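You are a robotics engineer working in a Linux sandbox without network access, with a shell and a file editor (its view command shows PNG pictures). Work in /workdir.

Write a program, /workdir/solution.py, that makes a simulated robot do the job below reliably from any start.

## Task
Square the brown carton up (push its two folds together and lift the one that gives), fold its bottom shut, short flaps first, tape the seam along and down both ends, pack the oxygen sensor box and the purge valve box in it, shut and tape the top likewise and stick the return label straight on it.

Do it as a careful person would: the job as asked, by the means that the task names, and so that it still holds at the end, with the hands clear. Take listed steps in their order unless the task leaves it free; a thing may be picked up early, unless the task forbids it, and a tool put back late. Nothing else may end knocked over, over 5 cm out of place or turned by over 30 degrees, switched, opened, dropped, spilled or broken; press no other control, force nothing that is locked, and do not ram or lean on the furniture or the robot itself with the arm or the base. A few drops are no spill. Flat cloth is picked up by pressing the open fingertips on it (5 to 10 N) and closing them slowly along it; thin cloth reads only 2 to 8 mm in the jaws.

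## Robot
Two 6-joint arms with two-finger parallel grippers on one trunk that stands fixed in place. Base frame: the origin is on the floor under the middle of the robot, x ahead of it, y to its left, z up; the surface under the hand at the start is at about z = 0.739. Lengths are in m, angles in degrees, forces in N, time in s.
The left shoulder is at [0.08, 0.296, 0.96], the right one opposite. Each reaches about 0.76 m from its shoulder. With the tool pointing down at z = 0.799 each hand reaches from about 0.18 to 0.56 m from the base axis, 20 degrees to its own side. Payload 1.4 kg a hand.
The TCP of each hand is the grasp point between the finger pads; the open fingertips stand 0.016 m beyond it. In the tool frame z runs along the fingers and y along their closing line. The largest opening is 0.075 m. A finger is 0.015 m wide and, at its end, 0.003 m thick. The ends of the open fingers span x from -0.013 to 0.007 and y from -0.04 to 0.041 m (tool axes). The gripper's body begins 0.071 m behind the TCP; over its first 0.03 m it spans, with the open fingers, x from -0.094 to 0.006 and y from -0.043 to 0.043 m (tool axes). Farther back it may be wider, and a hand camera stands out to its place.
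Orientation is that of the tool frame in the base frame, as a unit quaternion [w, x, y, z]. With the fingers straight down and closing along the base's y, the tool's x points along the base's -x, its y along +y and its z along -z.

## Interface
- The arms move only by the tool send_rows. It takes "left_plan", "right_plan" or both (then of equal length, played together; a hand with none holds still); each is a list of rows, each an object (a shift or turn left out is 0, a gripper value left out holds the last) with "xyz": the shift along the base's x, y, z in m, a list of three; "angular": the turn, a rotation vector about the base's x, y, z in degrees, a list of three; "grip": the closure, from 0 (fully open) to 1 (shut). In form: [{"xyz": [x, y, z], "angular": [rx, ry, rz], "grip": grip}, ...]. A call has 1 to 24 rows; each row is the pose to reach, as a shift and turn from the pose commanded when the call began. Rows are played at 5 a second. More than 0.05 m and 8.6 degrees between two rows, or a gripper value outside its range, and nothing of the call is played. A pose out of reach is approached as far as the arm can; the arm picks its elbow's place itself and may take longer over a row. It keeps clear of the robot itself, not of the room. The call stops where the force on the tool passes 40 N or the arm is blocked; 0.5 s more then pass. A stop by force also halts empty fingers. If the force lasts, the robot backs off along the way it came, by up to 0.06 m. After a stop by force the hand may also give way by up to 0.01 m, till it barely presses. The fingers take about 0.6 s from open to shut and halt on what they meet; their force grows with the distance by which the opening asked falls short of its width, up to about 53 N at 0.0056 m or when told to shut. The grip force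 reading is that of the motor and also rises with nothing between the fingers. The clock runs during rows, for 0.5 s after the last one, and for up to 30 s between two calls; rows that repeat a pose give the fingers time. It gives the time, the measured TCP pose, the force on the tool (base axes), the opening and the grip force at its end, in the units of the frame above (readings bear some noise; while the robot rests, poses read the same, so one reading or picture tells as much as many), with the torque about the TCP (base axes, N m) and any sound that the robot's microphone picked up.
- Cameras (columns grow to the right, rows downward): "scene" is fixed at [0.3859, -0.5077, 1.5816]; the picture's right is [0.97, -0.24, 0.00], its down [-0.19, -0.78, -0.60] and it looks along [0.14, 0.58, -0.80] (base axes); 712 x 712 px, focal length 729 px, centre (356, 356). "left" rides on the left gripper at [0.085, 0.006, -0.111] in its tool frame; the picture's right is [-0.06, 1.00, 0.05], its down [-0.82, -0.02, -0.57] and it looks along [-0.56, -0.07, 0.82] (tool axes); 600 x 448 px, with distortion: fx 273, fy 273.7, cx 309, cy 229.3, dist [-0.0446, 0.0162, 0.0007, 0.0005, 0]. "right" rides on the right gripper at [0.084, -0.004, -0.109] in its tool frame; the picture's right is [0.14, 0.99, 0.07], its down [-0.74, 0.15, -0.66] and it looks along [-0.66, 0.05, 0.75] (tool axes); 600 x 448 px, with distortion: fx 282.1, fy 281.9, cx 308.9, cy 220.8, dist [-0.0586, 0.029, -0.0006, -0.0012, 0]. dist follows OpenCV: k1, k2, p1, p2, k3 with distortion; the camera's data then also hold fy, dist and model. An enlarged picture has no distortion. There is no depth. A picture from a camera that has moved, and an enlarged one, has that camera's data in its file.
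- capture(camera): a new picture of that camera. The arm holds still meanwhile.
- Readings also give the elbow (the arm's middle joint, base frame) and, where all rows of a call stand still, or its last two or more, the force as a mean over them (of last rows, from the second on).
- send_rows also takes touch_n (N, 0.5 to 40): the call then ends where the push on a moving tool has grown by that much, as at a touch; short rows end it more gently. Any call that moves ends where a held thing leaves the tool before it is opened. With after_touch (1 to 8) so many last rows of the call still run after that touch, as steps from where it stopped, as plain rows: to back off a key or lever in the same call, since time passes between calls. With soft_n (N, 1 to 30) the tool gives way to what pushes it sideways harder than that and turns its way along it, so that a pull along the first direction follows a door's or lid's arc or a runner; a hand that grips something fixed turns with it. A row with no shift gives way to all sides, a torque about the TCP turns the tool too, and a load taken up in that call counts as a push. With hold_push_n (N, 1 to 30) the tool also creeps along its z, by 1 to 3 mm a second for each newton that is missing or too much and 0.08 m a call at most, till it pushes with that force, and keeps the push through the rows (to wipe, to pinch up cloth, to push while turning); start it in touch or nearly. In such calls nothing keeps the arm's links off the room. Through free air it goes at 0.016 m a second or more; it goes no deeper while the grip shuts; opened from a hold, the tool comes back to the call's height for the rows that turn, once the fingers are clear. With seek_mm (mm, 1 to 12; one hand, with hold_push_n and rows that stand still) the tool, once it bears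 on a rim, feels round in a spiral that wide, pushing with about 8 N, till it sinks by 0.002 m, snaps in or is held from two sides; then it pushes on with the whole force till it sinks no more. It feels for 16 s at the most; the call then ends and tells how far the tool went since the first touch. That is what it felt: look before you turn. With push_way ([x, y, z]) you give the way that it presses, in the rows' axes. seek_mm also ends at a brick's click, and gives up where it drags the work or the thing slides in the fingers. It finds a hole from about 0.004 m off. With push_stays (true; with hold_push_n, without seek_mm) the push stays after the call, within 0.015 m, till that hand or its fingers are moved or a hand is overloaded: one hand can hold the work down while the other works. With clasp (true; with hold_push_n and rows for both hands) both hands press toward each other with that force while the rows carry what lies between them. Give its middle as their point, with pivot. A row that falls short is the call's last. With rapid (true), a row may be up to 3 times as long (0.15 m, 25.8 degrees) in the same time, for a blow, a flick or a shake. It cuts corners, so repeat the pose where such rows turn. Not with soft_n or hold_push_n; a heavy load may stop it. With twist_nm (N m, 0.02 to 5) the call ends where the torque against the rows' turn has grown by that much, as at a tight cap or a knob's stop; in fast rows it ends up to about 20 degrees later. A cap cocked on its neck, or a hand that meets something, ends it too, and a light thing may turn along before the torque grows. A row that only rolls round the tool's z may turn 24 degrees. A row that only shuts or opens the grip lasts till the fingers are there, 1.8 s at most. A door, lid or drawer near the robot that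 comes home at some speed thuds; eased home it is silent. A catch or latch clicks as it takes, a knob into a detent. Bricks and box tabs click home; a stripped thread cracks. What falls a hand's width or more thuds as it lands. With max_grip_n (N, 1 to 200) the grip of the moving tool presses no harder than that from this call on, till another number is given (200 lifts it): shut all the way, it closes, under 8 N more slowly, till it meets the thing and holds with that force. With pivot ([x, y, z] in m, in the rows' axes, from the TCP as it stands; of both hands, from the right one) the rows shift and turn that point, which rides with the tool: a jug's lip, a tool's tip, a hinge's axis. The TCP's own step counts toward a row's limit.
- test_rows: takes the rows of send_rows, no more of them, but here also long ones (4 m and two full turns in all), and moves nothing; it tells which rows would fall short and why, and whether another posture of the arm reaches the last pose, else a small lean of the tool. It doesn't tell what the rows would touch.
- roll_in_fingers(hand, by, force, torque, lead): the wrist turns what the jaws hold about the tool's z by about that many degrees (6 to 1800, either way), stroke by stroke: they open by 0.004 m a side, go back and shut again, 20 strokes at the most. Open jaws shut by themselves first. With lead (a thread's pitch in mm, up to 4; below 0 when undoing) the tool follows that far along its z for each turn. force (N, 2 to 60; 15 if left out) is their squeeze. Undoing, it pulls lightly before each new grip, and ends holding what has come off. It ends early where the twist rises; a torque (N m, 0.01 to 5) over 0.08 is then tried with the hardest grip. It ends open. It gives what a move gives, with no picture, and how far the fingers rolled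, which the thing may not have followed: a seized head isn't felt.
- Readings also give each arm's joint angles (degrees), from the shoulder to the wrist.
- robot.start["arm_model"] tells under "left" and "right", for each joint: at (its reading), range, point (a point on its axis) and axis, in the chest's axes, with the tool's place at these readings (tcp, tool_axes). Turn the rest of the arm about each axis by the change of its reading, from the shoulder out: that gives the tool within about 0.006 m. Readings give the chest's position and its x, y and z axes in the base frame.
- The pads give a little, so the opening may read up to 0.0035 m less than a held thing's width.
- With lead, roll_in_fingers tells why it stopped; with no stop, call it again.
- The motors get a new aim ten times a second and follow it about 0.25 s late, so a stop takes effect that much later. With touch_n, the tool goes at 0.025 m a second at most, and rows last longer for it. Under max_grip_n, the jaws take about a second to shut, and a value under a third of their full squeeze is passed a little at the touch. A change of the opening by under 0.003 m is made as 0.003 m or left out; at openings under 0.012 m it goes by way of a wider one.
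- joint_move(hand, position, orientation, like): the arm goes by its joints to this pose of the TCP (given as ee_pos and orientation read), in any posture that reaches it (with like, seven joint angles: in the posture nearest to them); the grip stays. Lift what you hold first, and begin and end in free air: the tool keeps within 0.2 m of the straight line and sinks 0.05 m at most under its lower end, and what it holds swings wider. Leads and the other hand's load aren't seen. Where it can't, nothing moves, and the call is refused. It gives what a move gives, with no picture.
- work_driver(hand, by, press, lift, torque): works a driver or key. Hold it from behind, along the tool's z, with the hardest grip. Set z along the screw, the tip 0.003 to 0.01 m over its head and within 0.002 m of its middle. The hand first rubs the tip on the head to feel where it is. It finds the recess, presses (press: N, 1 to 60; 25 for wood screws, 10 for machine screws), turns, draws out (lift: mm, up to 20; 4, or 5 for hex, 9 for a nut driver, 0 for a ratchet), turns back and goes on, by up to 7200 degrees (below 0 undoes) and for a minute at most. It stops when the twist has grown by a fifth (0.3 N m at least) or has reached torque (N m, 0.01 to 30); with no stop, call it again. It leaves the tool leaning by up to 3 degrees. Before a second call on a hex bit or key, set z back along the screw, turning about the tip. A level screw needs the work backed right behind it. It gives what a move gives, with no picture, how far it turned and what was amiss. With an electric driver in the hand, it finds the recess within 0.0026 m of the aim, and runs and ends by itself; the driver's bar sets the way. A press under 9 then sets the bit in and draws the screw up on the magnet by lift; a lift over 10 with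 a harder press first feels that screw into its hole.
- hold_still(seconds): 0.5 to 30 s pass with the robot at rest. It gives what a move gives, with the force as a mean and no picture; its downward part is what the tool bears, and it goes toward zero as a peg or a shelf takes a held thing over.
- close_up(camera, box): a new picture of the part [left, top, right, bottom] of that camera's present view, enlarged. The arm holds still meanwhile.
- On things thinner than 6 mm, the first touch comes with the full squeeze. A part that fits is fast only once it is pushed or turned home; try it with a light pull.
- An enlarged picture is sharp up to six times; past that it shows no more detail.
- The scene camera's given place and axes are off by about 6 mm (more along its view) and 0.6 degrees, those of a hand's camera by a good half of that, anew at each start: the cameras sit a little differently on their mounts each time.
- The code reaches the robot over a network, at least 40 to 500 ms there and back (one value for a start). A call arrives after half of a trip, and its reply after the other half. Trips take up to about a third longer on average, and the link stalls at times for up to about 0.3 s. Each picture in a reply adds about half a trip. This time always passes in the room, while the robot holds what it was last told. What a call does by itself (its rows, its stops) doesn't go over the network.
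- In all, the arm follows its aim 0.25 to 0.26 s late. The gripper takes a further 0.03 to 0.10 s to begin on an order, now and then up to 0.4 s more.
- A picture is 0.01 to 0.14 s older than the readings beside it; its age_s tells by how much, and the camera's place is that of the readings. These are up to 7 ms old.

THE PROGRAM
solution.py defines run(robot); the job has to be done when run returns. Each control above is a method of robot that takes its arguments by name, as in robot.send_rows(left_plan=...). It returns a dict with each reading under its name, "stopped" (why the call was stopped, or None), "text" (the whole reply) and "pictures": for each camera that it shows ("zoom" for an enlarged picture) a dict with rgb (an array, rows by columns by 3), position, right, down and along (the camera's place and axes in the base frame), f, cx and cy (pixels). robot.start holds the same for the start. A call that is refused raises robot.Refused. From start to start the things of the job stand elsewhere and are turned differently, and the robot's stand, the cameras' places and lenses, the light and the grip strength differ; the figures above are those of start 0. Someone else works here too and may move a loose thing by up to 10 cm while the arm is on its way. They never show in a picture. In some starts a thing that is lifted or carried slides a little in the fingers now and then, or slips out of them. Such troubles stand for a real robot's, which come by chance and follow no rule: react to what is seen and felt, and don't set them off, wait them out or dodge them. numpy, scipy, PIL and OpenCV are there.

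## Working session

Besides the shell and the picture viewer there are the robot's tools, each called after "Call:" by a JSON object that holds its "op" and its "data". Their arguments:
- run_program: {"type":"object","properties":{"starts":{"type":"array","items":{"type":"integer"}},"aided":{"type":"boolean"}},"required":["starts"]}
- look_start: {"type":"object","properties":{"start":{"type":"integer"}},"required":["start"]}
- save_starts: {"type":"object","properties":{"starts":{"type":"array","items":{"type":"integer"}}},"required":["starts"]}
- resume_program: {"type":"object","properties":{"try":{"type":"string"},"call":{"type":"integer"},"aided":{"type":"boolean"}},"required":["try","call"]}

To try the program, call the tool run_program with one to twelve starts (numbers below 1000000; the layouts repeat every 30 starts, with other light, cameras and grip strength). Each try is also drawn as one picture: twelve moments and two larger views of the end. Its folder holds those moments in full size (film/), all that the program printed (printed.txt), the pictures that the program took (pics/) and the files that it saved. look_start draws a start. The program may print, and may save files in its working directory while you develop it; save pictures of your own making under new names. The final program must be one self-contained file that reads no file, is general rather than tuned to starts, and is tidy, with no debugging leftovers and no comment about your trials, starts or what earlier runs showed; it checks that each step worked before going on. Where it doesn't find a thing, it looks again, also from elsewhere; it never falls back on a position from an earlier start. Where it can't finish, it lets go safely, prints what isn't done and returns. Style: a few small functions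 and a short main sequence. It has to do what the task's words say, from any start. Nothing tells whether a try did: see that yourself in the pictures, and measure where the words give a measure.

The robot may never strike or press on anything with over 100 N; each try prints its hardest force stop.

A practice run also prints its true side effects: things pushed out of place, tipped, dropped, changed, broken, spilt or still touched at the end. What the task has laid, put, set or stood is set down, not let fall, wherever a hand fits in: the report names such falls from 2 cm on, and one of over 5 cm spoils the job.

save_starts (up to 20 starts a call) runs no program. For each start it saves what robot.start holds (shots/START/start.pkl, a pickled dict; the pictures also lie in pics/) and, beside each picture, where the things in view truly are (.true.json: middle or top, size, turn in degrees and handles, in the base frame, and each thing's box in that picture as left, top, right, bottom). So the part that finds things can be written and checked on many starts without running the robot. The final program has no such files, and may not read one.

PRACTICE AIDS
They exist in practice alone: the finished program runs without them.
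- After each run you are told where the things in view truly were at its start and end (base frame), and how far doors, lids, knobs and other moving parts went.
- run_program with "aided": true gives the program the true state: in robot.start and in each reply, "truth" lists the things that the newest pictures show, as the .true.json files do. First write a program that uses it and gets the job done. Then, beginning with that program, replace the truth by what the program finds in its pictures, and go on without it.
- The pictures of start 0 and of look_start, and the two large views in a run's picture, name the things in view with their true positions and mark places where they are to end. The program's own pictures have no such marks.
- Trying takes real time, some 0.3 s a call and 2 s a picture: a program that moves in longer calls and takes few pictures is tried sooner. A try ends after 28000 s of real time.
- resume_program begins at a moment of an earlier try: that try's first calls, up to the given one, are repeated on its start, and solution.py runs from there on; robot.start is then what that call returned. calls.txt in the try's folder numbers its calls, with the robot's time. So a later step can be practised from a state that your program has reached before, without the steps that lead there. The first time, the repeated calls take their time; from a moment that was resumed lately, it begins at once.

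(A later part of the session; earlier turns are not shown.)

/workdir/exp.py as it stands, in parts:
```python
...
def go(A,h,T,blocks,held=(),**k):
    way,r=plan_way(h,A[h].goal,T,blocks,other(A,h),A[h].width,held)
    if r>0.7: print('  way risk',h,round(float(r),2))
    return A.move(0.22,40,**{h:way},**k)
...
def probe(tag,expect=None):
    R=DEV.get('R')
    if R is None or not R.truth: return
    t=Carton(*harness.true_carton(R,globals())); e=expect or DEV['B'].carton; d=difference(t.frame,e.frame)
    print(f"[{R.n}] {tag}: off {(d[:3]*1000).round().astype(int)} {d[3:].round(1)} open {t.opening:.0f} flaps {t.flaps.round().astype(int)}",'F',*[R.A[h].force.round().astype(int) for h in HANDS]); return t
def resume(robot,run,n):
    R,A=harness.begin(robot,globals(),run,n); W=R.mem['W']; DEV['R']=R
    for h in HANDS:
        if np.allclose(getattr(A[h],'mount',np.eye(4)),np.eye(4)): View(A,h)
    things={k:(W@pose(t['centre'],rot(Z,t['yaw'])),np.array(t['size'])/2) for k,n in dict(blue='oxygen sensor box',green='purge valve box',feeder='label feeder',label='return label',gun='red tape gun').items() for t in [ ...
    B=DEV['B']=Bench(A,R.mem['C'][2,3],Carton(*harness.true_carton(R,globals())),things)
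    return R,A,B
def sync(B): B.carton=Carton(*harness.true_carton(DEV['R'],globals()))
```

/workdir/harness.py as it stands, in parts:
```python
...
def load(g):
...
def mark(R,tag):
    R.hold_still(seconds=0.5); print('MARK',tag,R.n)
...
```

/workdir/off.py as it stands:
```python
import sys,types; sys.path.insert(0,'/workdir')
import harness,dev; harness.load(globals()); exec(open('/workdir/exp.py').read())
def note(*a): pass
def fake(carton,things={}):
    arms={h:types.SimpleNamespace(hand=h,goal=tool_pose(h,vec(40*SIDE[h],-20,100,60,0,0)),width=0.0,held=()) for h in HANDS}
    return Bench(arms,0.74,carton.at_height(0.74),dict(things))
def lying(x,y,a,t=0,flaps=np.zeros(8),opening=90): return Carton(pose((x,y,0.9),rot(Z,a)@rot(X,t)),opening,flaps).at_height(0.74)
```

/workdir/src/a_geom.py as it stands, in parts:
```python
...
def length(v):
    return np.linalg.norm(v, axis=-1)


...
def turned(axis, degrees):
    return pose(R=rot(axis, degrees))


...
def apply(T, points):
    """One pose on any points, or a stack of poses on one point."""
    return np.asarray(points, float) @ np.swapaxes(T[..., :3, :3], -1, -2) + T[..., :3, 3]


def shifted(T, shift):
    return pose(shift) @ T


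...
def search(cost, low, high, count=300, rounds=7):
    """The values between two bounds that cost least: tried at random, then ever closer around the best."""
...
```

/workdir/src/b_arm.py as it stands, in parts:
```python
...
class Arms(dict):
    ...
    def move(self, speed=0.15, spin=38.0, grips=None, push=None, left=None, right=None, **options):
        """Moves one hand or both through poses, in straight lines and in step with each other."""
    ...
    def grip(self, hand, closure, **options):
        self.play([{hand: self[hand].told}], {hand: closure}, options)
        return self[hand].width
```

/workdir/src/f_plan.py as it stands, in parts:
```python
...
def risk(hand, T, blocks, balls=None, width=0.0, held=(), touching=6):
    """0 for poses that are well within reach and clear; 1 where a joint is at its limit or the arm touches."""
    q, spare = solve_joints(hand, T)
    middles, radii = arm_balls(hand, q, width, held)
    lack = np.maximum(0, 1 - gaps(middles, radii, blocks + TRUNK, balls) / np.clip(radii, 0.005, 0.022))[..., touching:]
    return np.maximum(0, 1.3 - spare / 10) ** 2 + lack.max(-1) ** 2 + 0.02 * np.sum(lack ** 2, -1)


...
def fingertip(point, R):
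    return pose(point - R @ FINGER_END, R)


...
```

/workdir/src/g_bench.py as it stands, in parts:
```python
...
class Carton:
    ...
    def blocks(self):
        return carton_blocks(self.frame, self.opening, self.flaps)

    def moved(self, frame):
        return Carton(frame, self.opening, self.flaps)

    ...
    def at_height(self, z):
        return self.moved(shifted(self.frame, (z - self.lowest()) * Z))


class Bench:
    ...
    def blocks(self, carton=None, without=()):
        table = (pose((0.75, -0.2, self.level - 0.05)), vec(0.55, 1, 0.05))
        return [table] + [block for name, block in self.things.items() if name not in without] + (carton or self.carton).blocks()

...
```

Call:
{"op": "resume_program", "data": {"try": "035_start0", "call": 94, "aided": true}}

```text
start 0: the program ran to its end; ended at 225 s after 50 calls; force stops 0; side effects: the hand isn't clear of ship valve; picture: runs/036_start0/film.png
truly, at the start (base frame, m): brown carton middle [0.465, -0.003, 0.741], turned -92.0 degrees; oxygen sensor box middle [0.473, 0.309, 0.757], turned 55.0 degrees; brown carton inside top [0.42, -0.001, 0.827], turned -92.0 degrees; purge valve box middle [0.351, 0.18, 0.76], turned -25.0 degrees; return label middle [0.58, 0.249, 0.814], turned -88.0 degrees; brown carton front bottom flap middle [0.371, 0.001, 0.741], turned to 0.0 degrees (shut 90.0, open 0.0); brown carton left bottom flap middle [0.376, 0.036, 0.748], turned to 0.0 degrees (shut 90.0, open 0.0); brown carton back bottom flap middle [0.364, -0.168, 0.751], turned to 0.0 degrees (shut 90.0, open 0.0); brown carton right bottom flap middle [0.366, -0.204, 0.744], turned to -0.0 degrees (shut 90.0, open 0.0); brown carton left wall middle [0.466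, 0.033, 0.748], turned to 2.0 degrees (shut 90.0, open 0.0); brown carton back wall middle [0.458, -0.172, 0.751], turned to 178.0 degrees (shut 90.0, open 0.0); brown carton right wall middle [0.456, -0.208, 0.744], turned to 2.0 degrees (shut 90.0, open 0.0); brown carton left top flap middle [0.556, 0.029, 0.748], turned to 0.0 degrees (shut 90.0, open 0.0); brown carton front top flap middle [0.558, -0.006, 0.741], turned to 0.0 degrees (shut 90.0, open 0.0); brown carton back top flap middle [0.551, -0.176, 0.751], turned to 0.0 degrees (shut 90.0, open 0.0); label feeder middle [0.606, 0.25, 0.776], turned -88.0 degrees
truly, at the end (base frame, m): brown carton middle [0.462, -0.033, 0.741], turned -90.0 degrees; oxygen sensor box middle [0.473, 0.309, 0.757], turned 55.0 degrees; brown carton inside top [0.417, -0.033, 0.827], turned -90.0 degrees; purge valve box middle [0.357, 0.227, 0.76], turned -2.0 degrees; return label middle [0.58, 0.249, 0.814], turned -88.0 degrees; brown carton right wall middle [0.461, -0.159, 0.828], turned to 87.5 degrees (shut 90.0, open 0.0); brown carton right top flap middle [0.551, -0.158, 0.827], turned to 1.3 degrees (shut 90.0, open 0.0); brown carton right bottom flap middle [0.371, -0.159, 0.827], turned to -1.1 degrees (shut 90.0, open 0.0); brown carton back wall middle [0.462, -0.04, 0.914], turned to 92.5 degrees (shut 90.0, open 0.0); brown carton back top flap middle [0.556, -0.041, 0.915], turned to -0.4 degrees (shut 90.0, open 0.0); brown carton back bottom flap middle [0.368, -0.039, 0.915], turned to -0.4 degrees (shut 90.0, open 0.0); label feeder middle [0.606, 0.25, 0.776], turned -88.0 degrees; brown carton front bottom flap middle [0.368, -0.032, 0.742], turned to 1.1 degrees (shut 90.0, open 0.0); brown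 carton front top flap middle [0.556, -0.034, 0.742], turned to 1.2 degrees (shut 90.0, open 0.0); red tape gun middle [0.543, -0.431, 0.768], turned 32.0 degrees; leaflet middle [0.837, -0.071, 0.872], turned -88.0 degrees
truly, parts that move: brown carton front bottom flap turns from 90 (shut) to 0 (open) degrees: 0 at the start, 0 to 2.9 on the way, 1.1 at the end; brown carton left bottom flap turns from 90 (shut) to 0 (open) degrees: 0 at the start, 0 to 1 on the way, 1 at the end; brown carton back bottom flap turns from 90 (shut) to 0 (open) degrees: 0 at the start, -1.2 to 0 on the way, -0.4 at the end; brown carton right bottom flap turns from 90 (shut) to 0 (open) degrees: -0 at the start, -1.5 to -0 on the way, -1.1 at the end; brown carton left wall turns from 90 (shut) to 0 (open) degrees: 2 at the start, 2 to 83.1 on the way, 78.6 at the end; brown carton back wall turns from 90 (shut) to 0 (open) degrees: 178 at the start, 88.2 to 178 on the way, 92.5 at the end; brown carton right wall turns from 90 (shut) to 0 (open) degrees: 2 at the start, 2 to 91.8 on the way, 87.5 at the end; brown carton left top flap turns from 90 (shut) to 0 (open) degrees: 0 at the start, 0 to 2.8 on the way, 2.8 at the end
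 1 -1  0  1  1  1 -1  3] F [ 0  3 -3] [-2 -3 -2]
[115] down: off [-11   3 -65] [  0.8 -35.1   4.9] open 79 flaps [ 1 -1  0  1  1  1  0  3] F [ 3 -2 -2] [-3  3  0]
[array([ -38.,   66.,  140., -115.,   18.,   90.]), array([-11.,  24., 121.,  16., -51., -49.])]
  way left 3.24
  clamp left 0mm 12deg [ -31.   61.  145. -112.   25.   91.]
  clamp left 1mm 16deg [ -36.   64.  142. -118.   23.   87.]
  clamp left 0mm 15deg [ -41.   62.  138. -115.   25.   87.]
  clamp left 0mm 13deg [ -41.   60.  141. -114.   25.   87.]
[122] (0, 0): off [  0   2 -10] [-3.9  0.4 -0.6] open 79 flaps [ 1 -1  0  1  1  1  0  3] F [ 1  7 -4] [ 0 -7 -2]
  clamp left 0mm 13deg [ -37.   59.  143. -114.   28.   87.]
[124] (0.1, 0): off [-1  1 -9] [-4.5 -0.4  1.7] open 78 flaps [ 1 -1  0  1  1  1  0  3] F [-1  6 -2] [-4 -7  1]
  clamp left 0mm 14deg [ -19.   63.  144. -122.   47.   91.]
[126] (0.1, 15): off [ -3  -1 -13] [-9.7 12.8  3.6] open 74 flaps [ 1 -1  0  1  1  1  0  3] F [-1  8 -2] [  4 -10  -1]
  clamp left 1mm 18deg [ -18.   68.  139. -132.   48.   97.]
[128] (0.1, 24): off [ -6  -3 -20] [-14.6  19.9   4.6] open 71 flaps [ 1 -1  0  1  1  1  0  3] F [-3  9 -2] [ 1 -8  0]
  clamp left 1mm 24deg [ -18.   72.  134. -137.   50.  101.]
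[130] (0.1, 35): off [ -5  -4 -20] [-16.9  29.9   3.8] open 70 flaps [ 1 -1  0  1  1  1  0  3] F [-1  6 -1] [ 3 -7  0]
  clamp left 1mm 31deg [ -17.   75.  129. -141.   52.  105.]
[132] (0.1, 45): off [ -6  -4 -23] [-19.1  39.5   2.4] open 69 flaps [ 1 -1  0  1  1  1  0  3] F [-2  6 -4] [ 2 -8 -1]
  clamp left 2mm 39deg [ -16.   78.  122. -144.   54.  108.]
[134] (0.1, 60): off [ -2  -3 -18] [-17.1  53.8  -0.1] open 74 flaps [ 1 -1  0  1  1  1  0  3] F [-4  8 -1] [ 2 -8 -1]
  clamp left 2mm 51deg [ -14.   84.  108. -148.   57.  112.]
[136] (0.1, 75): off [  2  -4 -18] [-15.6  65.8  -2.9] open 80 flaps [ 1 -1  0  1  1  1  0  3] F [-3  9  2] [ 3 -9 -1]
  clamp left 3mm 65deg [ -13.   91.   92. -151.   61.  114.]
[138] (0.1, 90): off [  1  -3 -20] [-14.2  82.3  -5.4] open 80 flaps [ 1 -1  0  1  1  1  0  3] F [-1  9  0] [ 1 -9  3]
  clamp left 4mm 75deg [ -12.  101.   74. -151.   64.  115.]
[140] (0.1, 90): off [  3  -4 -20] [-13.3  83.7  -5.9] open 80 flaps [ 3 -1  0  1  1  1  0  3] F [-2 10  1] [ -2 -10   1]
  clamp left 3mm 77deg [ -10.  101.   74. -153.   59.  115.]
  clamp left 4mm 78deg [  -6.  102.   73. -159.   60.  107.]
[143] down: off [ -1  -1 -45] [-3.4 90.  -2.6] open 88 flaps [ 1 -1  0  1  1  1  0  3] F [ 2 -1 -3] [-3  2  0]
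MARK standing 144
```

```bash
cd /workdir && head -22 runs/036_start0/printed.txt | cut -c1-150
```

```text
[array([ -50.,   65.,  125., -100.,   11.,   90.]), array([-29.,  30., 111.,  43., -53., -77.])]
  clamp left 0mm 11deg [ -47.   63.  130. -105.   17.   88.]
  clamp left 0mm 10deg [ -48.   63.  128. -103.   15.   88.]
  clamp left 0mm 8deg [ -52.   63.  124. -100.   18.   88.]
[104] (0, 0): off [ 1  4 -6] [-3.1  0.8 -0.3] open 80 flaps [ 0 -1 -1  1  1  2 -1  3] F [ 2  6 -5] [ 0 -8 -2]
  clamp left 0mm 8deg [ -48.   56.  130. -101.   23.   88.]
[106] (0.1, 0): off [ 2  3 -7] [-5.4  0.   0.6] open 77 flaps [ 0 -1 -1  1  1  2 -1  3] F [ 2  7 -5] [ 2 -9 -1]
[108] (0.1, 15): off [ 2  3 -6] [-3.8 -6.   0.3] open 86 flaps [ 0 -1 -1  1  1  2 -1  3] F [ 1  6 -4] [ 0 -7 -3]
[110] (0.1, 24): off [ 1  3 -6] [-3.5 -6.2  0.1] open 87 flaps [ 0 -1 -1  1  1  2 -1  3] F [-1  9 -5] [-1 -7 -2]
[112] (0.1, 35): off [-11   6 -31] [-14.1 -33.9   9.8] open 66 flaps [ 1 -1  0  1  1  1 -1  3] F [ 0  3 -3] [-2 -3 -2]
[115] down: off [-11   3 -65] [  0.8 -35.1   4.9] open 79 flaps [ 1 -1  0  1  1  1  0  3] F [ 3 -2 -2] [-3  3  0]
[array([ -38.,   66.,  140., -115.,   18.,   90.]), array([-11.,  24., 121.,  16., -51., -49.])]
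  way left 3.24
  clamp left 0mm 12deg [ -31.   61.  145. -112.   25.   91.]
  clamp left 1mm 16deg [ -36.   64.  142. -118.   23.   87.]
  clamp left 0mm 15deg [ -41.   62.  138. -115.   25.   87.]
  clamp left 0mm 13deg [ -41.   60.  141. -114.   25.   87.]
[122] (0, 0): off [  0   2 -10] [-3.9  0.4 -0.6] open 79 flaps [ 1 -1  0  1  1  1  0  3] F [ 1  7 -4] [ 0 -7 -2]
  clamp left 0mm 13deg [ -37.   59.  143. -114.   28.   87.]
[124] (0.1, 0): off [-1  1 -9] [-4.5 -0.4  1.7] open 78 flaps [ 1 -1  0  1  1  1  0  3] F [-1  6 -2] [-4 -7  1]
  clamp left 0mm 14deg [ -19.   63.  144. -122.   47.   91.]
[126] (0.1, 15): off [ -3  -1 -13] [-9.7 12.8  3.6] open 74 flaps [ 1 -1  0  1  1  1  0  3] F [-1  8 -2] [  4 -10  -1]
```

```bash
cd /workdir && cat > solution.py <<'E'
import sys; sys.path.insert(0,'/workdir')
import harness,dev; harness.load(globals()); exec(open('/workdir/exp.py').read())
def plan(B,h,side):
    c=B.carton
    st=[c.moved(shifted(c.frame,(-0.0003*a,0,0))@turned(X,-a)).at_height(B.level) for a in (0,10,18,22,26,32,40)]
    def poses(x,c): return c.frame@fingertip(vec(-SIDE[h]*0.1217,-0.11,x[...,0]),rot(X,-x[...,1])@aim(Y,Z)@rot(Z,180*(x[...,2]>0)))
    x,w=search(lambda x:sum(risk(h,poses(x,s),B.blocks(s),None,0.04) for s in st[::2]),(-0.05,0,-1),(0.07,70,1)); print(x,w)
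    return st,[poses(x,s) for s in st]
def run(robot):
    R,A,B=resume(robot,'019_start0',74)
    A.move(left=shifted(A['left'].goal,(-0.03,0,0.02)),right=shifted(A['right'].goal,(0,-0.05,0.15))); sync(B)
    P={}
    for h in HANDS:
        st,P[h]=plan(B,h,0); B.go(h,shifted(P[h][0],-0.04*st[0].frame[:3,1]),0.45)
    A.move(0.06,**{h:P[h][0] for h in HANDS}); print([A.grip(h,1) for h in HANDS])
    for k in range(1,len(st)):
        A.move(0.07,28,**{h:P[h][k] for h in HANDS}); probe(k,st[k])
E
python3 - <<'E'
exec(open('/workdir/off.py').read()); exec(open('/workdir/solution.py').read())
B=fake(lying(0.465,0.025,-92))
for h in HANDS: plan(B,h,0)
E
```

```text
[ 0.02  17.505  0.255] 1.4956901610054463
[ 0.021 16.168  0.214] 0.9887955666881345
```

Call:
{"op": "resume_program", "data": {"try": "019_start0", "call": 74, "aided": true}}

```text
start 0: the program ran to its end; ended at 173 s after 24 calls; force stops 0; side effects: none; picture: runs/037_start0/film.png
truly, at the start (base frame, m): brown carton middle [0.465, -0.003, 0.741], turned -92.0 degrees; oxygen sensor box middle [0.473, 0.309, 0.757], turned 55.0 degrees; brown carton inside top [0.42, -0.001, 0.827], turned -92.0 degrees; purge valve box middle [0.351, 0.18, 0.76], turned -25.0 degrees; return label middle [0.58, 0.249, 0.814], turned -88.0 degrees; brown carton front bottom flap middle [0.371, 0.001, 0.741], turned to 0.0 degrees (shut 90.0, open 0.0); brown carton left bottom flap middle [0.376, 0.036, 0.748], turned to 0.0 degrees (shut 90.0, open 0.0); brown carton back bottom flap middle [0.364, -0.168, 0.751], turned to 0.0 degrees (shut 90.0, open 0.0); brown carton right bottom flap middle [0.366, -0.204, 0.744], turned to -0.0 degrees (shut 90.0, open 0.0); brown carton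 left wall middle [0.466, 0.033, 0.748], turned to 2.0 degrees (shut 90.0, open 0.0); brown carton back wall middle [0.458, -0.172, 0.751], turned to 178.0 degrees (shut 90.0, open 0.0); brown carton right wall middle [0.456, -0.208, 0.744], turned to 2.0 degrees (shut 90.0, open 0.0); brown carton left top flap middle [0.556, 0.029, 0.748], turned to 0.0 degrees (shut 90.0, open 0.0); brown carton front top flap middle [0.558, -0.006, 0.741], turned to 0.0 degrees (shut 90.0, open 0.0); brown carton back top flap middle [0.551, -0.176, 0.751], turned to 0.0 degrees (shut 90.0, open 0.0); label feeder middle [0.606, 0.25, 0.776], turned -88.0 degrees
truly, at the end (base frame, m): brown carton middle [0.484, 0.008, 0.741], turned -101.0 degrees; oxygen sensor box middle [0.473, 0.309, 0.757], turned 55.0 degrees; purge valve box middle [0.357, 0.227, 0.76], turned -2.0 degrees; return label middle [0.58, 0.249, 0.814], turned -88.0 degrees; brown carton right bottom flap middle [0.374, -0.091, 0.827], turned to 1.3 degrees (shut 90.0, open 0.0); brown carton back bottom flap middle [0.394, 0.032, 0.908], turned to 8.3 degrees (shut 90.0, open 0.0); brown carton left bottom flap middle [0.419, 0.149, 0.828], turned to -1.3 degrees (shut 90.0, open 0.0); brown carton back wall middle [0.486, 0.015, 0.914], turned to 87.9 degrees (shut 90.0, open 0.0); brown carton right wall middle [0.462, -0.108, 0.828], turned to 92.1 degrees (shut 90.0, open 0.0); brown carton left wall middle [0.508, 0.131, 0.828], turned to 92.1 degrees (shut 90.0, open 0.0); brown carton right top flap middle [0.551, -0.125, 0.828], turned to -0.0 degrees (shut 90.0, open 0.0); brown carton back top flap middle [0.578, -0.003, 0.915], turned to -0.8 degrees (shut 90.0, open 0.0); brown carton front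 bottom flap middle [0.392, 0.026, 0.741], turned to 0.9 degrees (shut 90.0, open 0.0); label feeder middle [0.606, 0.25, 0.776], turned -88.0 degrees; brown carton front top flap middle [0.577, -0.009, 0.741], turned to 0.9 degrees (shut 90.0, open 0.0); red tape gun middle [0.543, -0.431, 0.768], turned 33.0 degrees
truly, parts that move: brown carton front bottom flap turns from 90 (shut) to 0 (open) degrees: 0 at the start, 0 to 4.7 on the way, 0.9 at the end; brown carton left bottom flap turns from 90 (shut) to 0 (open) degrees: 0 at the start, -1.3 to 0 on the way, -1.3 at the end; brown carton back bottom flap turns from 90 (shut) to 0 (open) degrees: 0 at the start, -1.2 to 24.8 on the way, 8.3 at the end; brown carton right bottom flap turns from 90 (shut) to 0 (open) degrees: -0 at the start, -1.4 to 1.3 on the way, 1.3 at the end; brown carton left wall turns from 90 (shut) to 0 (open) degrees: 2 at the start, 2 to 92.1 on the way, 92.1 at the end; brown carton back wall turns from 90 (shut) to 0 (open) degrees: 178 at the start, 79 to 178 on the way, 87.9 at the end; brown carton right wall turns from 90 (shut) to 0 (open) degrees: 2 at the start, 2 to 101 on the way, 92.1 at the end; brown carton left top flap turns from 90 (shut) to 0 (open) degrees: 0 at the start, 0 to 0 on the way, 0 at the end
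  clamp right 0mm 8deg [-24.  50.  57. 102. -49. -33.]
[ 0.022 18.986  0.898] 2.06270848632719
[81] left hand out of reach, approached as far as the arm can row 9 (row 9: the arm would meet the robot's body; short by 0.011 m and 2.0 degrees)
[ 0.022 17.188  0.275] 1.25984341249776
[83] right hand out of reach, approached as far as the arm can row 11 (row 11: the arm would meet the robot's body; short by 0.037 m and 6.0 degrees)
[84] right hand out of reach, approached as far as the arm can row 1 (row 1: the arm would meet the robot's body; short by 0.005 m and 1.0 degrees)
[0.0, 0.0]
[88] 1: off [ 16 -13 -23] [ -1.1 -10.   -3.6] open 92 flaps [ 1  1  8 -1  1  0 -1 10] F [ 0  1 -3] [-1 -1 -2]
[90] 2: off [ 18 -12 -38] [ -2.3 -17.9  -3.8] open 92 flaps [ 1  1  8 -1  1  0 -1 10] F [ 0 -1  0] [-1 -1 -2]
[92] 3: off [ 19 -12 -45] [ -2.8 -21.8  -3.8] open 92 flaps [ 1  1  8 -1  1  0 -1 10] F [-2  0 -1] [-1 -1  0]
[94] 4: off [ 21 -12 -51] [ -3.3 -25.8  -3.8] open 92 flaps [ 1  1  8 -1  1  0 -1 10] F [-3  0 -2] [-2  0 -1]
[96] 5: off [ 22 -12 -59] [ -4.2 -31.7  -3.7] open 92 flaps [ 1  1  8 -1  1  0 -1 10] F [-4  1 -2] [-2 -1 -2]
[98] 6: off [ 25 -12 -68] [ -5.2 -39.7  -3.7] open 92 flaps [ 1  1  8 -1  1  0 -1 10] F [-4  1 -3] [-3 -3 -2]
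```

```bash
cd /workdir && cat > solution.py <<'E'
import sys; sys.path.insert(0,'/workdir')
import harness,dev; harness.load(globals()); exec(open('/workdir/exp.py').read())
def run(robot):
    R,A,B=resume(robot,'019_start0',74)
    A.move(left=shifted(A['left'].goal,(-0.03,0,0.02)),right=shifted(A['right'].goal,(0,0,0.1))); sync(B)
    c=B.carton; F=c.frame
    GL=fingertip(vec(-0.1235,0,0.026),aim((0.87,0.46,-0.18),(-0.44,0.84,-0.32))); RR=aim((0.24,0.71,-0.66),np.cross((0.13,0.65,0.75),(0.24,0.71,-0.66)))
    def P(F,gap=0,b=0): return dict(left=shifted(F@GL,-gap*F[:3,0]),right=fingertip(apply(F,(0.1235+gap,0,0.026)),rot(F[:3,0],-b)@RR))
    for h,T in P(F,0.02).items(): B.go(h,T,0.2 if h=='left' else 1)
    sq={h:SIDE[h]*7*F[:3,0] for h in HANDS}
    A.move(0.05,**P(F)); A.move(push=sq,**P(F))
    for dz,a,b in ((.03,0,0),(.03,0,-15),(.03,0,-35),(.06,15,-20),(.08,30,-5),(.08,45,10),(.08,60,20),(.08,75,20),(.07,90,20),(.047,90,20)):
        G=shifted(F,(0,0,dz))@turned(X,-a); A.move(0.07,28,push=sq,**P(G,0,b)); t=probe((a,b),c.moved(G))
        if length(t.frame[:3,3]-G[:3,3])>0.03: print(A.reply['text'][-300:]); return
    A.move(**P(G,0,b)); A.move(**P(G,0.03,b)); probe('down',c.moved(G)); mark(R,'standing')
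E
```

```text
(no output)
```

Call:
{"op": "resume_program", "data": {"try": "019_start0", "call": 74, "aided": true}}

```text
start 0: the program ran to its end; ended at 164 s after 20 calls; force stops 0; side effects: ship carton right is still touched; ship carton back is still touched; picture: runs/038_start0/film.png
truly, at the start (base frame, m): brown carton middle [0.465, -0.003, 0.741], turned -92.0 degrees; oxygen sensor box middle [0.473, 0.309, 0.757], turned 55.0 degrees; brown carton inside top [0.42, -0.001, 0.827], turned -92.0 degrees; purge valve box middle [0.351, 0.18, 0.76], turned -25.0 degrees; return label middle [0.58, 0.249, 0.814], turned -88.0 degrees; brown carton front bottom flap middle [0.371, 0.001, 0.741], turned to 0.0 degrees (shut 90.0, open 0.0); brown carton left bottom flap middle [0.376, 0.036, 0.748], turned to 0.0 degrees (shut 90.0, open 0.0); brown carton back bottom flap middle [0.364, -0.168, 0.751], turned to 0.0 degrees (shut 90.0, open 0.0); brown carton right bottom flap middle [0.366, -0.204, 0.744], turned to -0.0 degrees (shut 90.0, open 0.0); brown carton left wall middle [0.466, 0.033, 0.748], turned to 2.0 degrees (shut 90.0, open 0.0); brown carton back wall middle [0.458, -0.172, 0.751], turned to 178.0 degrees (shut 90.0, open 0.0); brown carton right wall middle [0.456, -0.208, 0.744], turned to 2.0 degrees (shut 90.0, open 0.0); brown carton left top flap middle [0.556, 0.029, 0.748], turned to 0.0 degrees (shut 90.0, open 0.0); brown carton front top flap middle [0.558, -0.006, 0.741], turned to 0.0 degrees (shut 90.0, open 0.0); brown carton back top flap middle [0.551, -0.176, 0.751], turned to 0.0 degrees (shut 90.0, open 0.0); label feeder middle [0.606, 0.25, 0.776], turned -88.0 degrees
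truly, at the end (base frame, m): brown carton middle [0.462, 0.056, 0.783], turned -88.0 degrees; oxygen sensor box middle [0.473, 0.309, 0.757], turned 55.0 degrees; purge valve box middle [0.357, 0.227, 0.76], turned -2.0 degrees; return label middle [0.58, 0.249, 0.814], turned -88.0 degrees; brown carton right wall middle [0.466, -0.077, 0.909], turned to 55.8 degrees (shut 90.0, open 0.0); brown carton right bottom flap middle [0.376, -0.081, 0.909], turned to -1.3 degrees (shut 90.0, open 0.0); brown carton right top flap middle [0.556, -0.075, 0.909], turned to -0.0 degrees (shut 90.0, open 0.0); brown carton back wall middle [0.463, 0.018, 0.952], turned to 124.2 degrees (shut 90.0, open 0.0); brown carton back top flap middle [0.557, 0.021, 0.952], turned to -0.8 degrees (shut 90.0, open 0.0); brown carton back bottom flap middle [0.369, 0.015, 0.952], turned to -0.8 degrees (shut 90.0, open 0.0); brown carton front top flap middle [0.556, 0.059, 0.783], turned to 0.4 degrees (shut 90.0, open 0.0); brown carton front bottom flap middle [0.368, 0.054, 0.784], turned to 1.1 degrees (shut 90.0, open 0.0); label feeder middle [0.606, 0.25, 0.776], turned -88.0 degrees; red tape gun middle [0.543, -0.431, 0.768], turned 33.0 degrees; leaflet middle [0.837, -0.071, 0.872], turned -88.0 degrees
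truly, parts that move: brown carton front bottom flap turns from 90 (shut) to 0 (open) degrees: 0 at the start, 0 to 1.1 on the way, 1.1 at the end; brown carton left bottom flap turns from 90 (shut) to 0 (open) degrees: 0 at the start, 0 to 1.3 on the way, 1.3 at the end; brown carton back bottom flap turns from 90 (shut) to 0 (open) degrees: 0 at the start, -1.2 to 0 on the way, -0.8 at the end; brown carton right bottom flap turns from 90 (shut) to 0 (open) degrees: -0 at the start, -1.3 to -0 on the way, -1.3 at the end; brown carton left wall turns from 90 (shut) to 0 (open) degrees: 2 at the start, 2 to 2 on the way, 2 at the end; brown carton back wall turns from 90 (shut) to 0 (open) degrees: 178 at the start, 87.7 to 178 on the way, 124.2 at the end; brown carton right wall turns from 90 (shut) to 0 (open) degrees: 2 at the start, 2 to 92.3 on the way, 55.8 at the end; brown carton left top flap turns from 90 (shut) to 0 (open) degrees: 0 at the start, 0 to 0 on the way, 0 at the end
[86] (0, 0): off [-2 -1 -4] [ 0.7  1.1 -0.6] open 92 flaps [ 1 -1 -1  1  0  0 -1 10] F [ 3  7 -3] [ 2 -8  0]
[88] (0, -15): off [-1 -1 -4] [ 0.7  1.1 -0.2] open 91 flaps [ 1 -1 -1  1  0  0 -1 10] F [ 2  7 -2] [ 3 -7 -1]
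[90] (0, -35): off [-2 -1 -6] [ 1.5  0.9 -0.3] open 92 flaps [ 1 -1 -1  1  0  0 -1 10] F [ 2  7 -2] [ 1 -8 -1]
[92] (15, -20): off [-2 -2 -6] [ 1.5  0.8 -0.1] open 92 flaps [ 1 -1 -1  1  0  0 -1 10] F [ 0  5 -2] [-4 -7 -1]
[94] (30, -5): off [-10  13 -40] [-20.8 -29.2  13.7] open 56 flaps [ 1 -1 -1  1  0  0 -1 10] F [-3  0  0] [-4 -3  0]
, 0.0, 97.6, 25.4, 47.6, 34.7]
right_elbow: [0.189, -0.278, 1.2001]
left joints allow a turn about the tool's z of: [10.0, -220.0]
right joints allow a turn about the tool's z of: [80.0, -160.0]
chest position: [-0.0001, 0.0001, 0.9601]
chest axes: [[1.0, 0.0, 0.0], [0.0, 1.0, 0.0], [0.0, 0.0, 1.0]]
```

```bash
cd /workdir && cat > solution.py <<'E'
import sys; sys.path.insert(0,'/workdir')
import harness,dev; harness.load(globals()); exec(open('/workdir/exp.py').read())
def run(robot):
    R,A,B=resume(robot,'019_start0',74)
    A.move(left=shifted(A['left'].goal,(-0.03,0,0.02)),right=shifted(A['right'].goal,(0,0,0.1))); sync(B)
    c=B.carton; F=c.frame
    GL=fingertip(vec(-0.1235,0,0.026),aim((0.87,0.46,-0.18),(-0.44,0.84,-0.32))); RR=aim((0.24,0.71,-0.66),np.cross((0.13,0.65,0.75),(0.24,0.71,-0.66)))
    def P(F,gap=0,b=0): return dict(left=shifted(F@GL,-gap*F[:3,0]),right=fingertip(apply(F,(0.1235+gap,0,0.026)),rot(F[:3,0],-b)@RR))
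    for h,T in P(F,0.02).items(): B.go(h,T,0.2 if h=='left' else 1)
    sq={h:SIDE[h]*7*F[:3,0] for h in HANDS}
    A.move(0.05,**P(F)); A.move(push=sq,**P(F))
    for a in (0,16,20,23,26,30,40,50,60,75,90):
        G=c.moved(shifted(F,(0,-0.1-a*0.0008,0))@turned(X,-a)).at_height(B.level+0.002).frame; A.move(0.07,20,push=sq,**P(G)); t=probe(a,c.moved(G))
        if length(t.frame[:3,3]-G[:3,3])>0.03: print(A.reply['text'][:100],set(A.reply)); return
    A.move(**P(G)); A.move(**P(G,0.03)); probe('down',c.moved(G)); mark(R,'standing')
E
```

```text
(no output)
```

Call:
{"op": "resume_program", "data": {"try": "019_start0", "call": 74, "aided": true}}

```text
start 0: the program ran to its end; ended at 164 s after 20 calls; force stops 0; side effects: ship carton right is still touched; ship carton left is still touched; picture: runs/039_start0/film.png
truly, at the start (base frame, m): brown carton middle [0.465, -0.003, 0.741], turned -92.0 degrees; oxygen sensor box middle [0.473, 0.309, 0.757], turned 55.0 degrees; brown carton inside top [0.42, -0.001, 0.827], turned -92.0 degrees; purge valve box middle [0.351, 0.18, 0.76], turned -25.0 degrees; return label middle [0.58, 0.249, 0.814], turned -88.0 degrees; brown carton front bottom flap middle [0.371, 0.001, 0.741], turned to 0.0 degrees (shut 90.0, open 0.0); brown carton left bottom flap middle [0.376, 0.036, 0.748], turned to 0.0 degrees (shut 90.0, open 0.0); brown carton back bottom flap middle [0.364, -0.168, 0.751], turned to 0.0 degrees (shut 90.0, open 0.0); brown carton right bottom flap middle [0.366, -0.204, 0.744], turned to -0.0 degrees (shut 90.0, open 0.0); brown carton left wall middle [0.466, 0.033, 0.748], turned to 2.0 degrees (shut 90.0, open 0.0); brown carton back wall middle [0.458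, -0.172, 0.751], turned to 178.0 degrees (shut 90.0, open 0.0); brown carton right wall middle [0.456, -0.208, 0.744], turned to 2.0 degrees (shut 90.0, open 0.0); brown carton left top flap middle [0.556, 0.029, 0.748], turned to 0.0 degrees (shut 90.0, open 0.0); brown carton front top flap middle [0.558, -0.006, 0.741], turned to 0.0 degrees (shut 90.0, open 0.0); brown carton back top flap middle [0.551, -0.176, 0.751], turned to 0.0 degrees (shut 90.0, open 0.0); label feeder middle [0.606, 0.25, 0.776], turned -88.0 degrees
truly, at the end (base frame, m): brown carton middle [0.466, -0.045, 0.773], turned -91.0 degrees; oxygen sensor box middle [0.473, 0.309, 0.757], turned 55.0 degrees; purge valve box middle [0.357, 0.227, 0.76], turned -2.0 degrees; return label middle [0.58, 0.249, 0.814], turned -88.0 degrees; brown carton right wall middle [0.465, -0.197, 0.883], turned to 50.2 degrees (shut 90.0, open 0.0); brown carton left wall middle [0.467, 0.038, 0.821], turned to 50.2 degrees (shut 90.0, open 0.0); brown carton right bottom flap middle [0.375, -0.197, 0.883], turned to -1.3 degrees (shut 90.0, open 0.0); brown carton right top flap middle [0.555, -0.198, 0.883], turned to -0.0 degrees (shut 90.0, open 0.0); brown carton back wall middle [0.466, -0.114, 0.931], turned to 129.8 degrees (shut 90.0, open 0.0); brown carton left top flap middle [0.557, 0.035, 0.82], turned to 2.8 degrees (shut 90.0, open 0.0); brown carton left bottom flap middle [0.377, 0.038, 0.82], turned to 1.3 degrees (shut 90.0, open 0.0); brown carton back bottom flap middle [0.372, -0.113, 0.932], turned to -0.9 degrees (shut 90.0, open 0.0); brown carton back top flap middle [0.56, -0.115, 0.932], turned to -1.1 degrees (shut 90.0, open 0.0); brown carton front top flap middle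 [0.56, -0.046, 0.773], turned to 0.0 degrees (shut 90.0, open 0.0); brown carton front bottom flap middle [0.373, -0.044, 0.773], turned to 1.1 degrees (shut 90.0, open 0.0); red tape gun middle [0.543, -0.431, 0.768], turned 33.0 degrees
truly, parts that move: brown carton front bottom flap turns from 90 (shut) to 0 (open) degrees: 0 at the start, 0 to 1.9 on the way, 1.1 at the end; brown carton left bottom flap turns from 90 (shut) to 0 (open) degrees: 0 at the start, 0 to 1.3 on the way, 1.3 at the end; brown carton back bottom flap turns from 90 (shut) to 0 (open) degrees: 0 at the start, -1.2 to 0 on the way, -0.9 at the end; brown carton right bottom flap turns from 90 (shut) to 0 (open) degrees: -0 at the start, -1.3 to -0 on the way, -1.3 at the end; brown carton left wall turns from 90 (shut) to 0 (open) degrees: 2 at the start, 2 to 50.2 on the way, 50.2 at the end; brown carton back wall turns from 90 (shut) to 0 (open) degrees: 178 at the start, 88.2 to 178 on the way, 129.8 at the end; brown carton right wall turns from 90 (shut) to 0 (open) degrees: 2 at the start, 2 to 91.8 on the way, 50.2 at the end; brown carton left top flap turns from 90 (shut) to 0 (open) degrees: 0 at the start, 0 to 2.8 on the way, 2.8 at the end
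[86] 0: off [-1 -2 -2] [0.3 0.5 0.1] open 90 flaps [ 1 -1 -1  1  0  0 -1 10] F [-1  8  2] [-4 -6  0]
[88] 16: off [  2  -1 -20] [ -9.1 -15.8   3.5] open 79 flaps [ 1 -1 -1  1  1  0 -1 10] F [ 1  6 -2] [-3 -5 -3]
[90] 20: off [ -1  10 -24] [-13.1 -19.3   7.5] open 57 flaps [ 1 -1 -1  1  0  0 -1 10] F [ 0  3 -1] [ 0 -3 -2]
[92] 23: off [ -3  15 -25] [-15.6 -22.1   8.9] open 51 flaps [ 1 -1 -1  1  0  0 -1 10] F [ 0  3 -2] [-2 -2 -1]
[94] 26: off [ -4  17 -29] [-16.2 -25.1   9.7] open 50 flaps [ 1 -1 -1  1  0  0 -1 10] F [-1  2 -2] [-1 -2  0]
t: 163.4
left_ee_pos: [0.4727, 0.0214, 0.9211]
left_orientation: [0.564, 0.721, 0.356, -0.187]
left_ {'t', 'chest position', 'right_wrist_force', 'right_grip_width', 'text', 'truth', 'pictures', 'right_elbow', 'left_wrist_torque', 'left_ee_pos', "left joints allow a turn about the tool's z of", 'right_orientation', 'left_wrist_force', 'right_ee_pos', 'right_joint angles', 'left_grasp_force', 'right_wrist_torque', 'left_orientation', "right joints allow a turn about the tool's z of", 'chest axes', 'left_grip_width', 'right_grasp_force', 'left_joint angles', 'left_elbow', 'stopped'}
```

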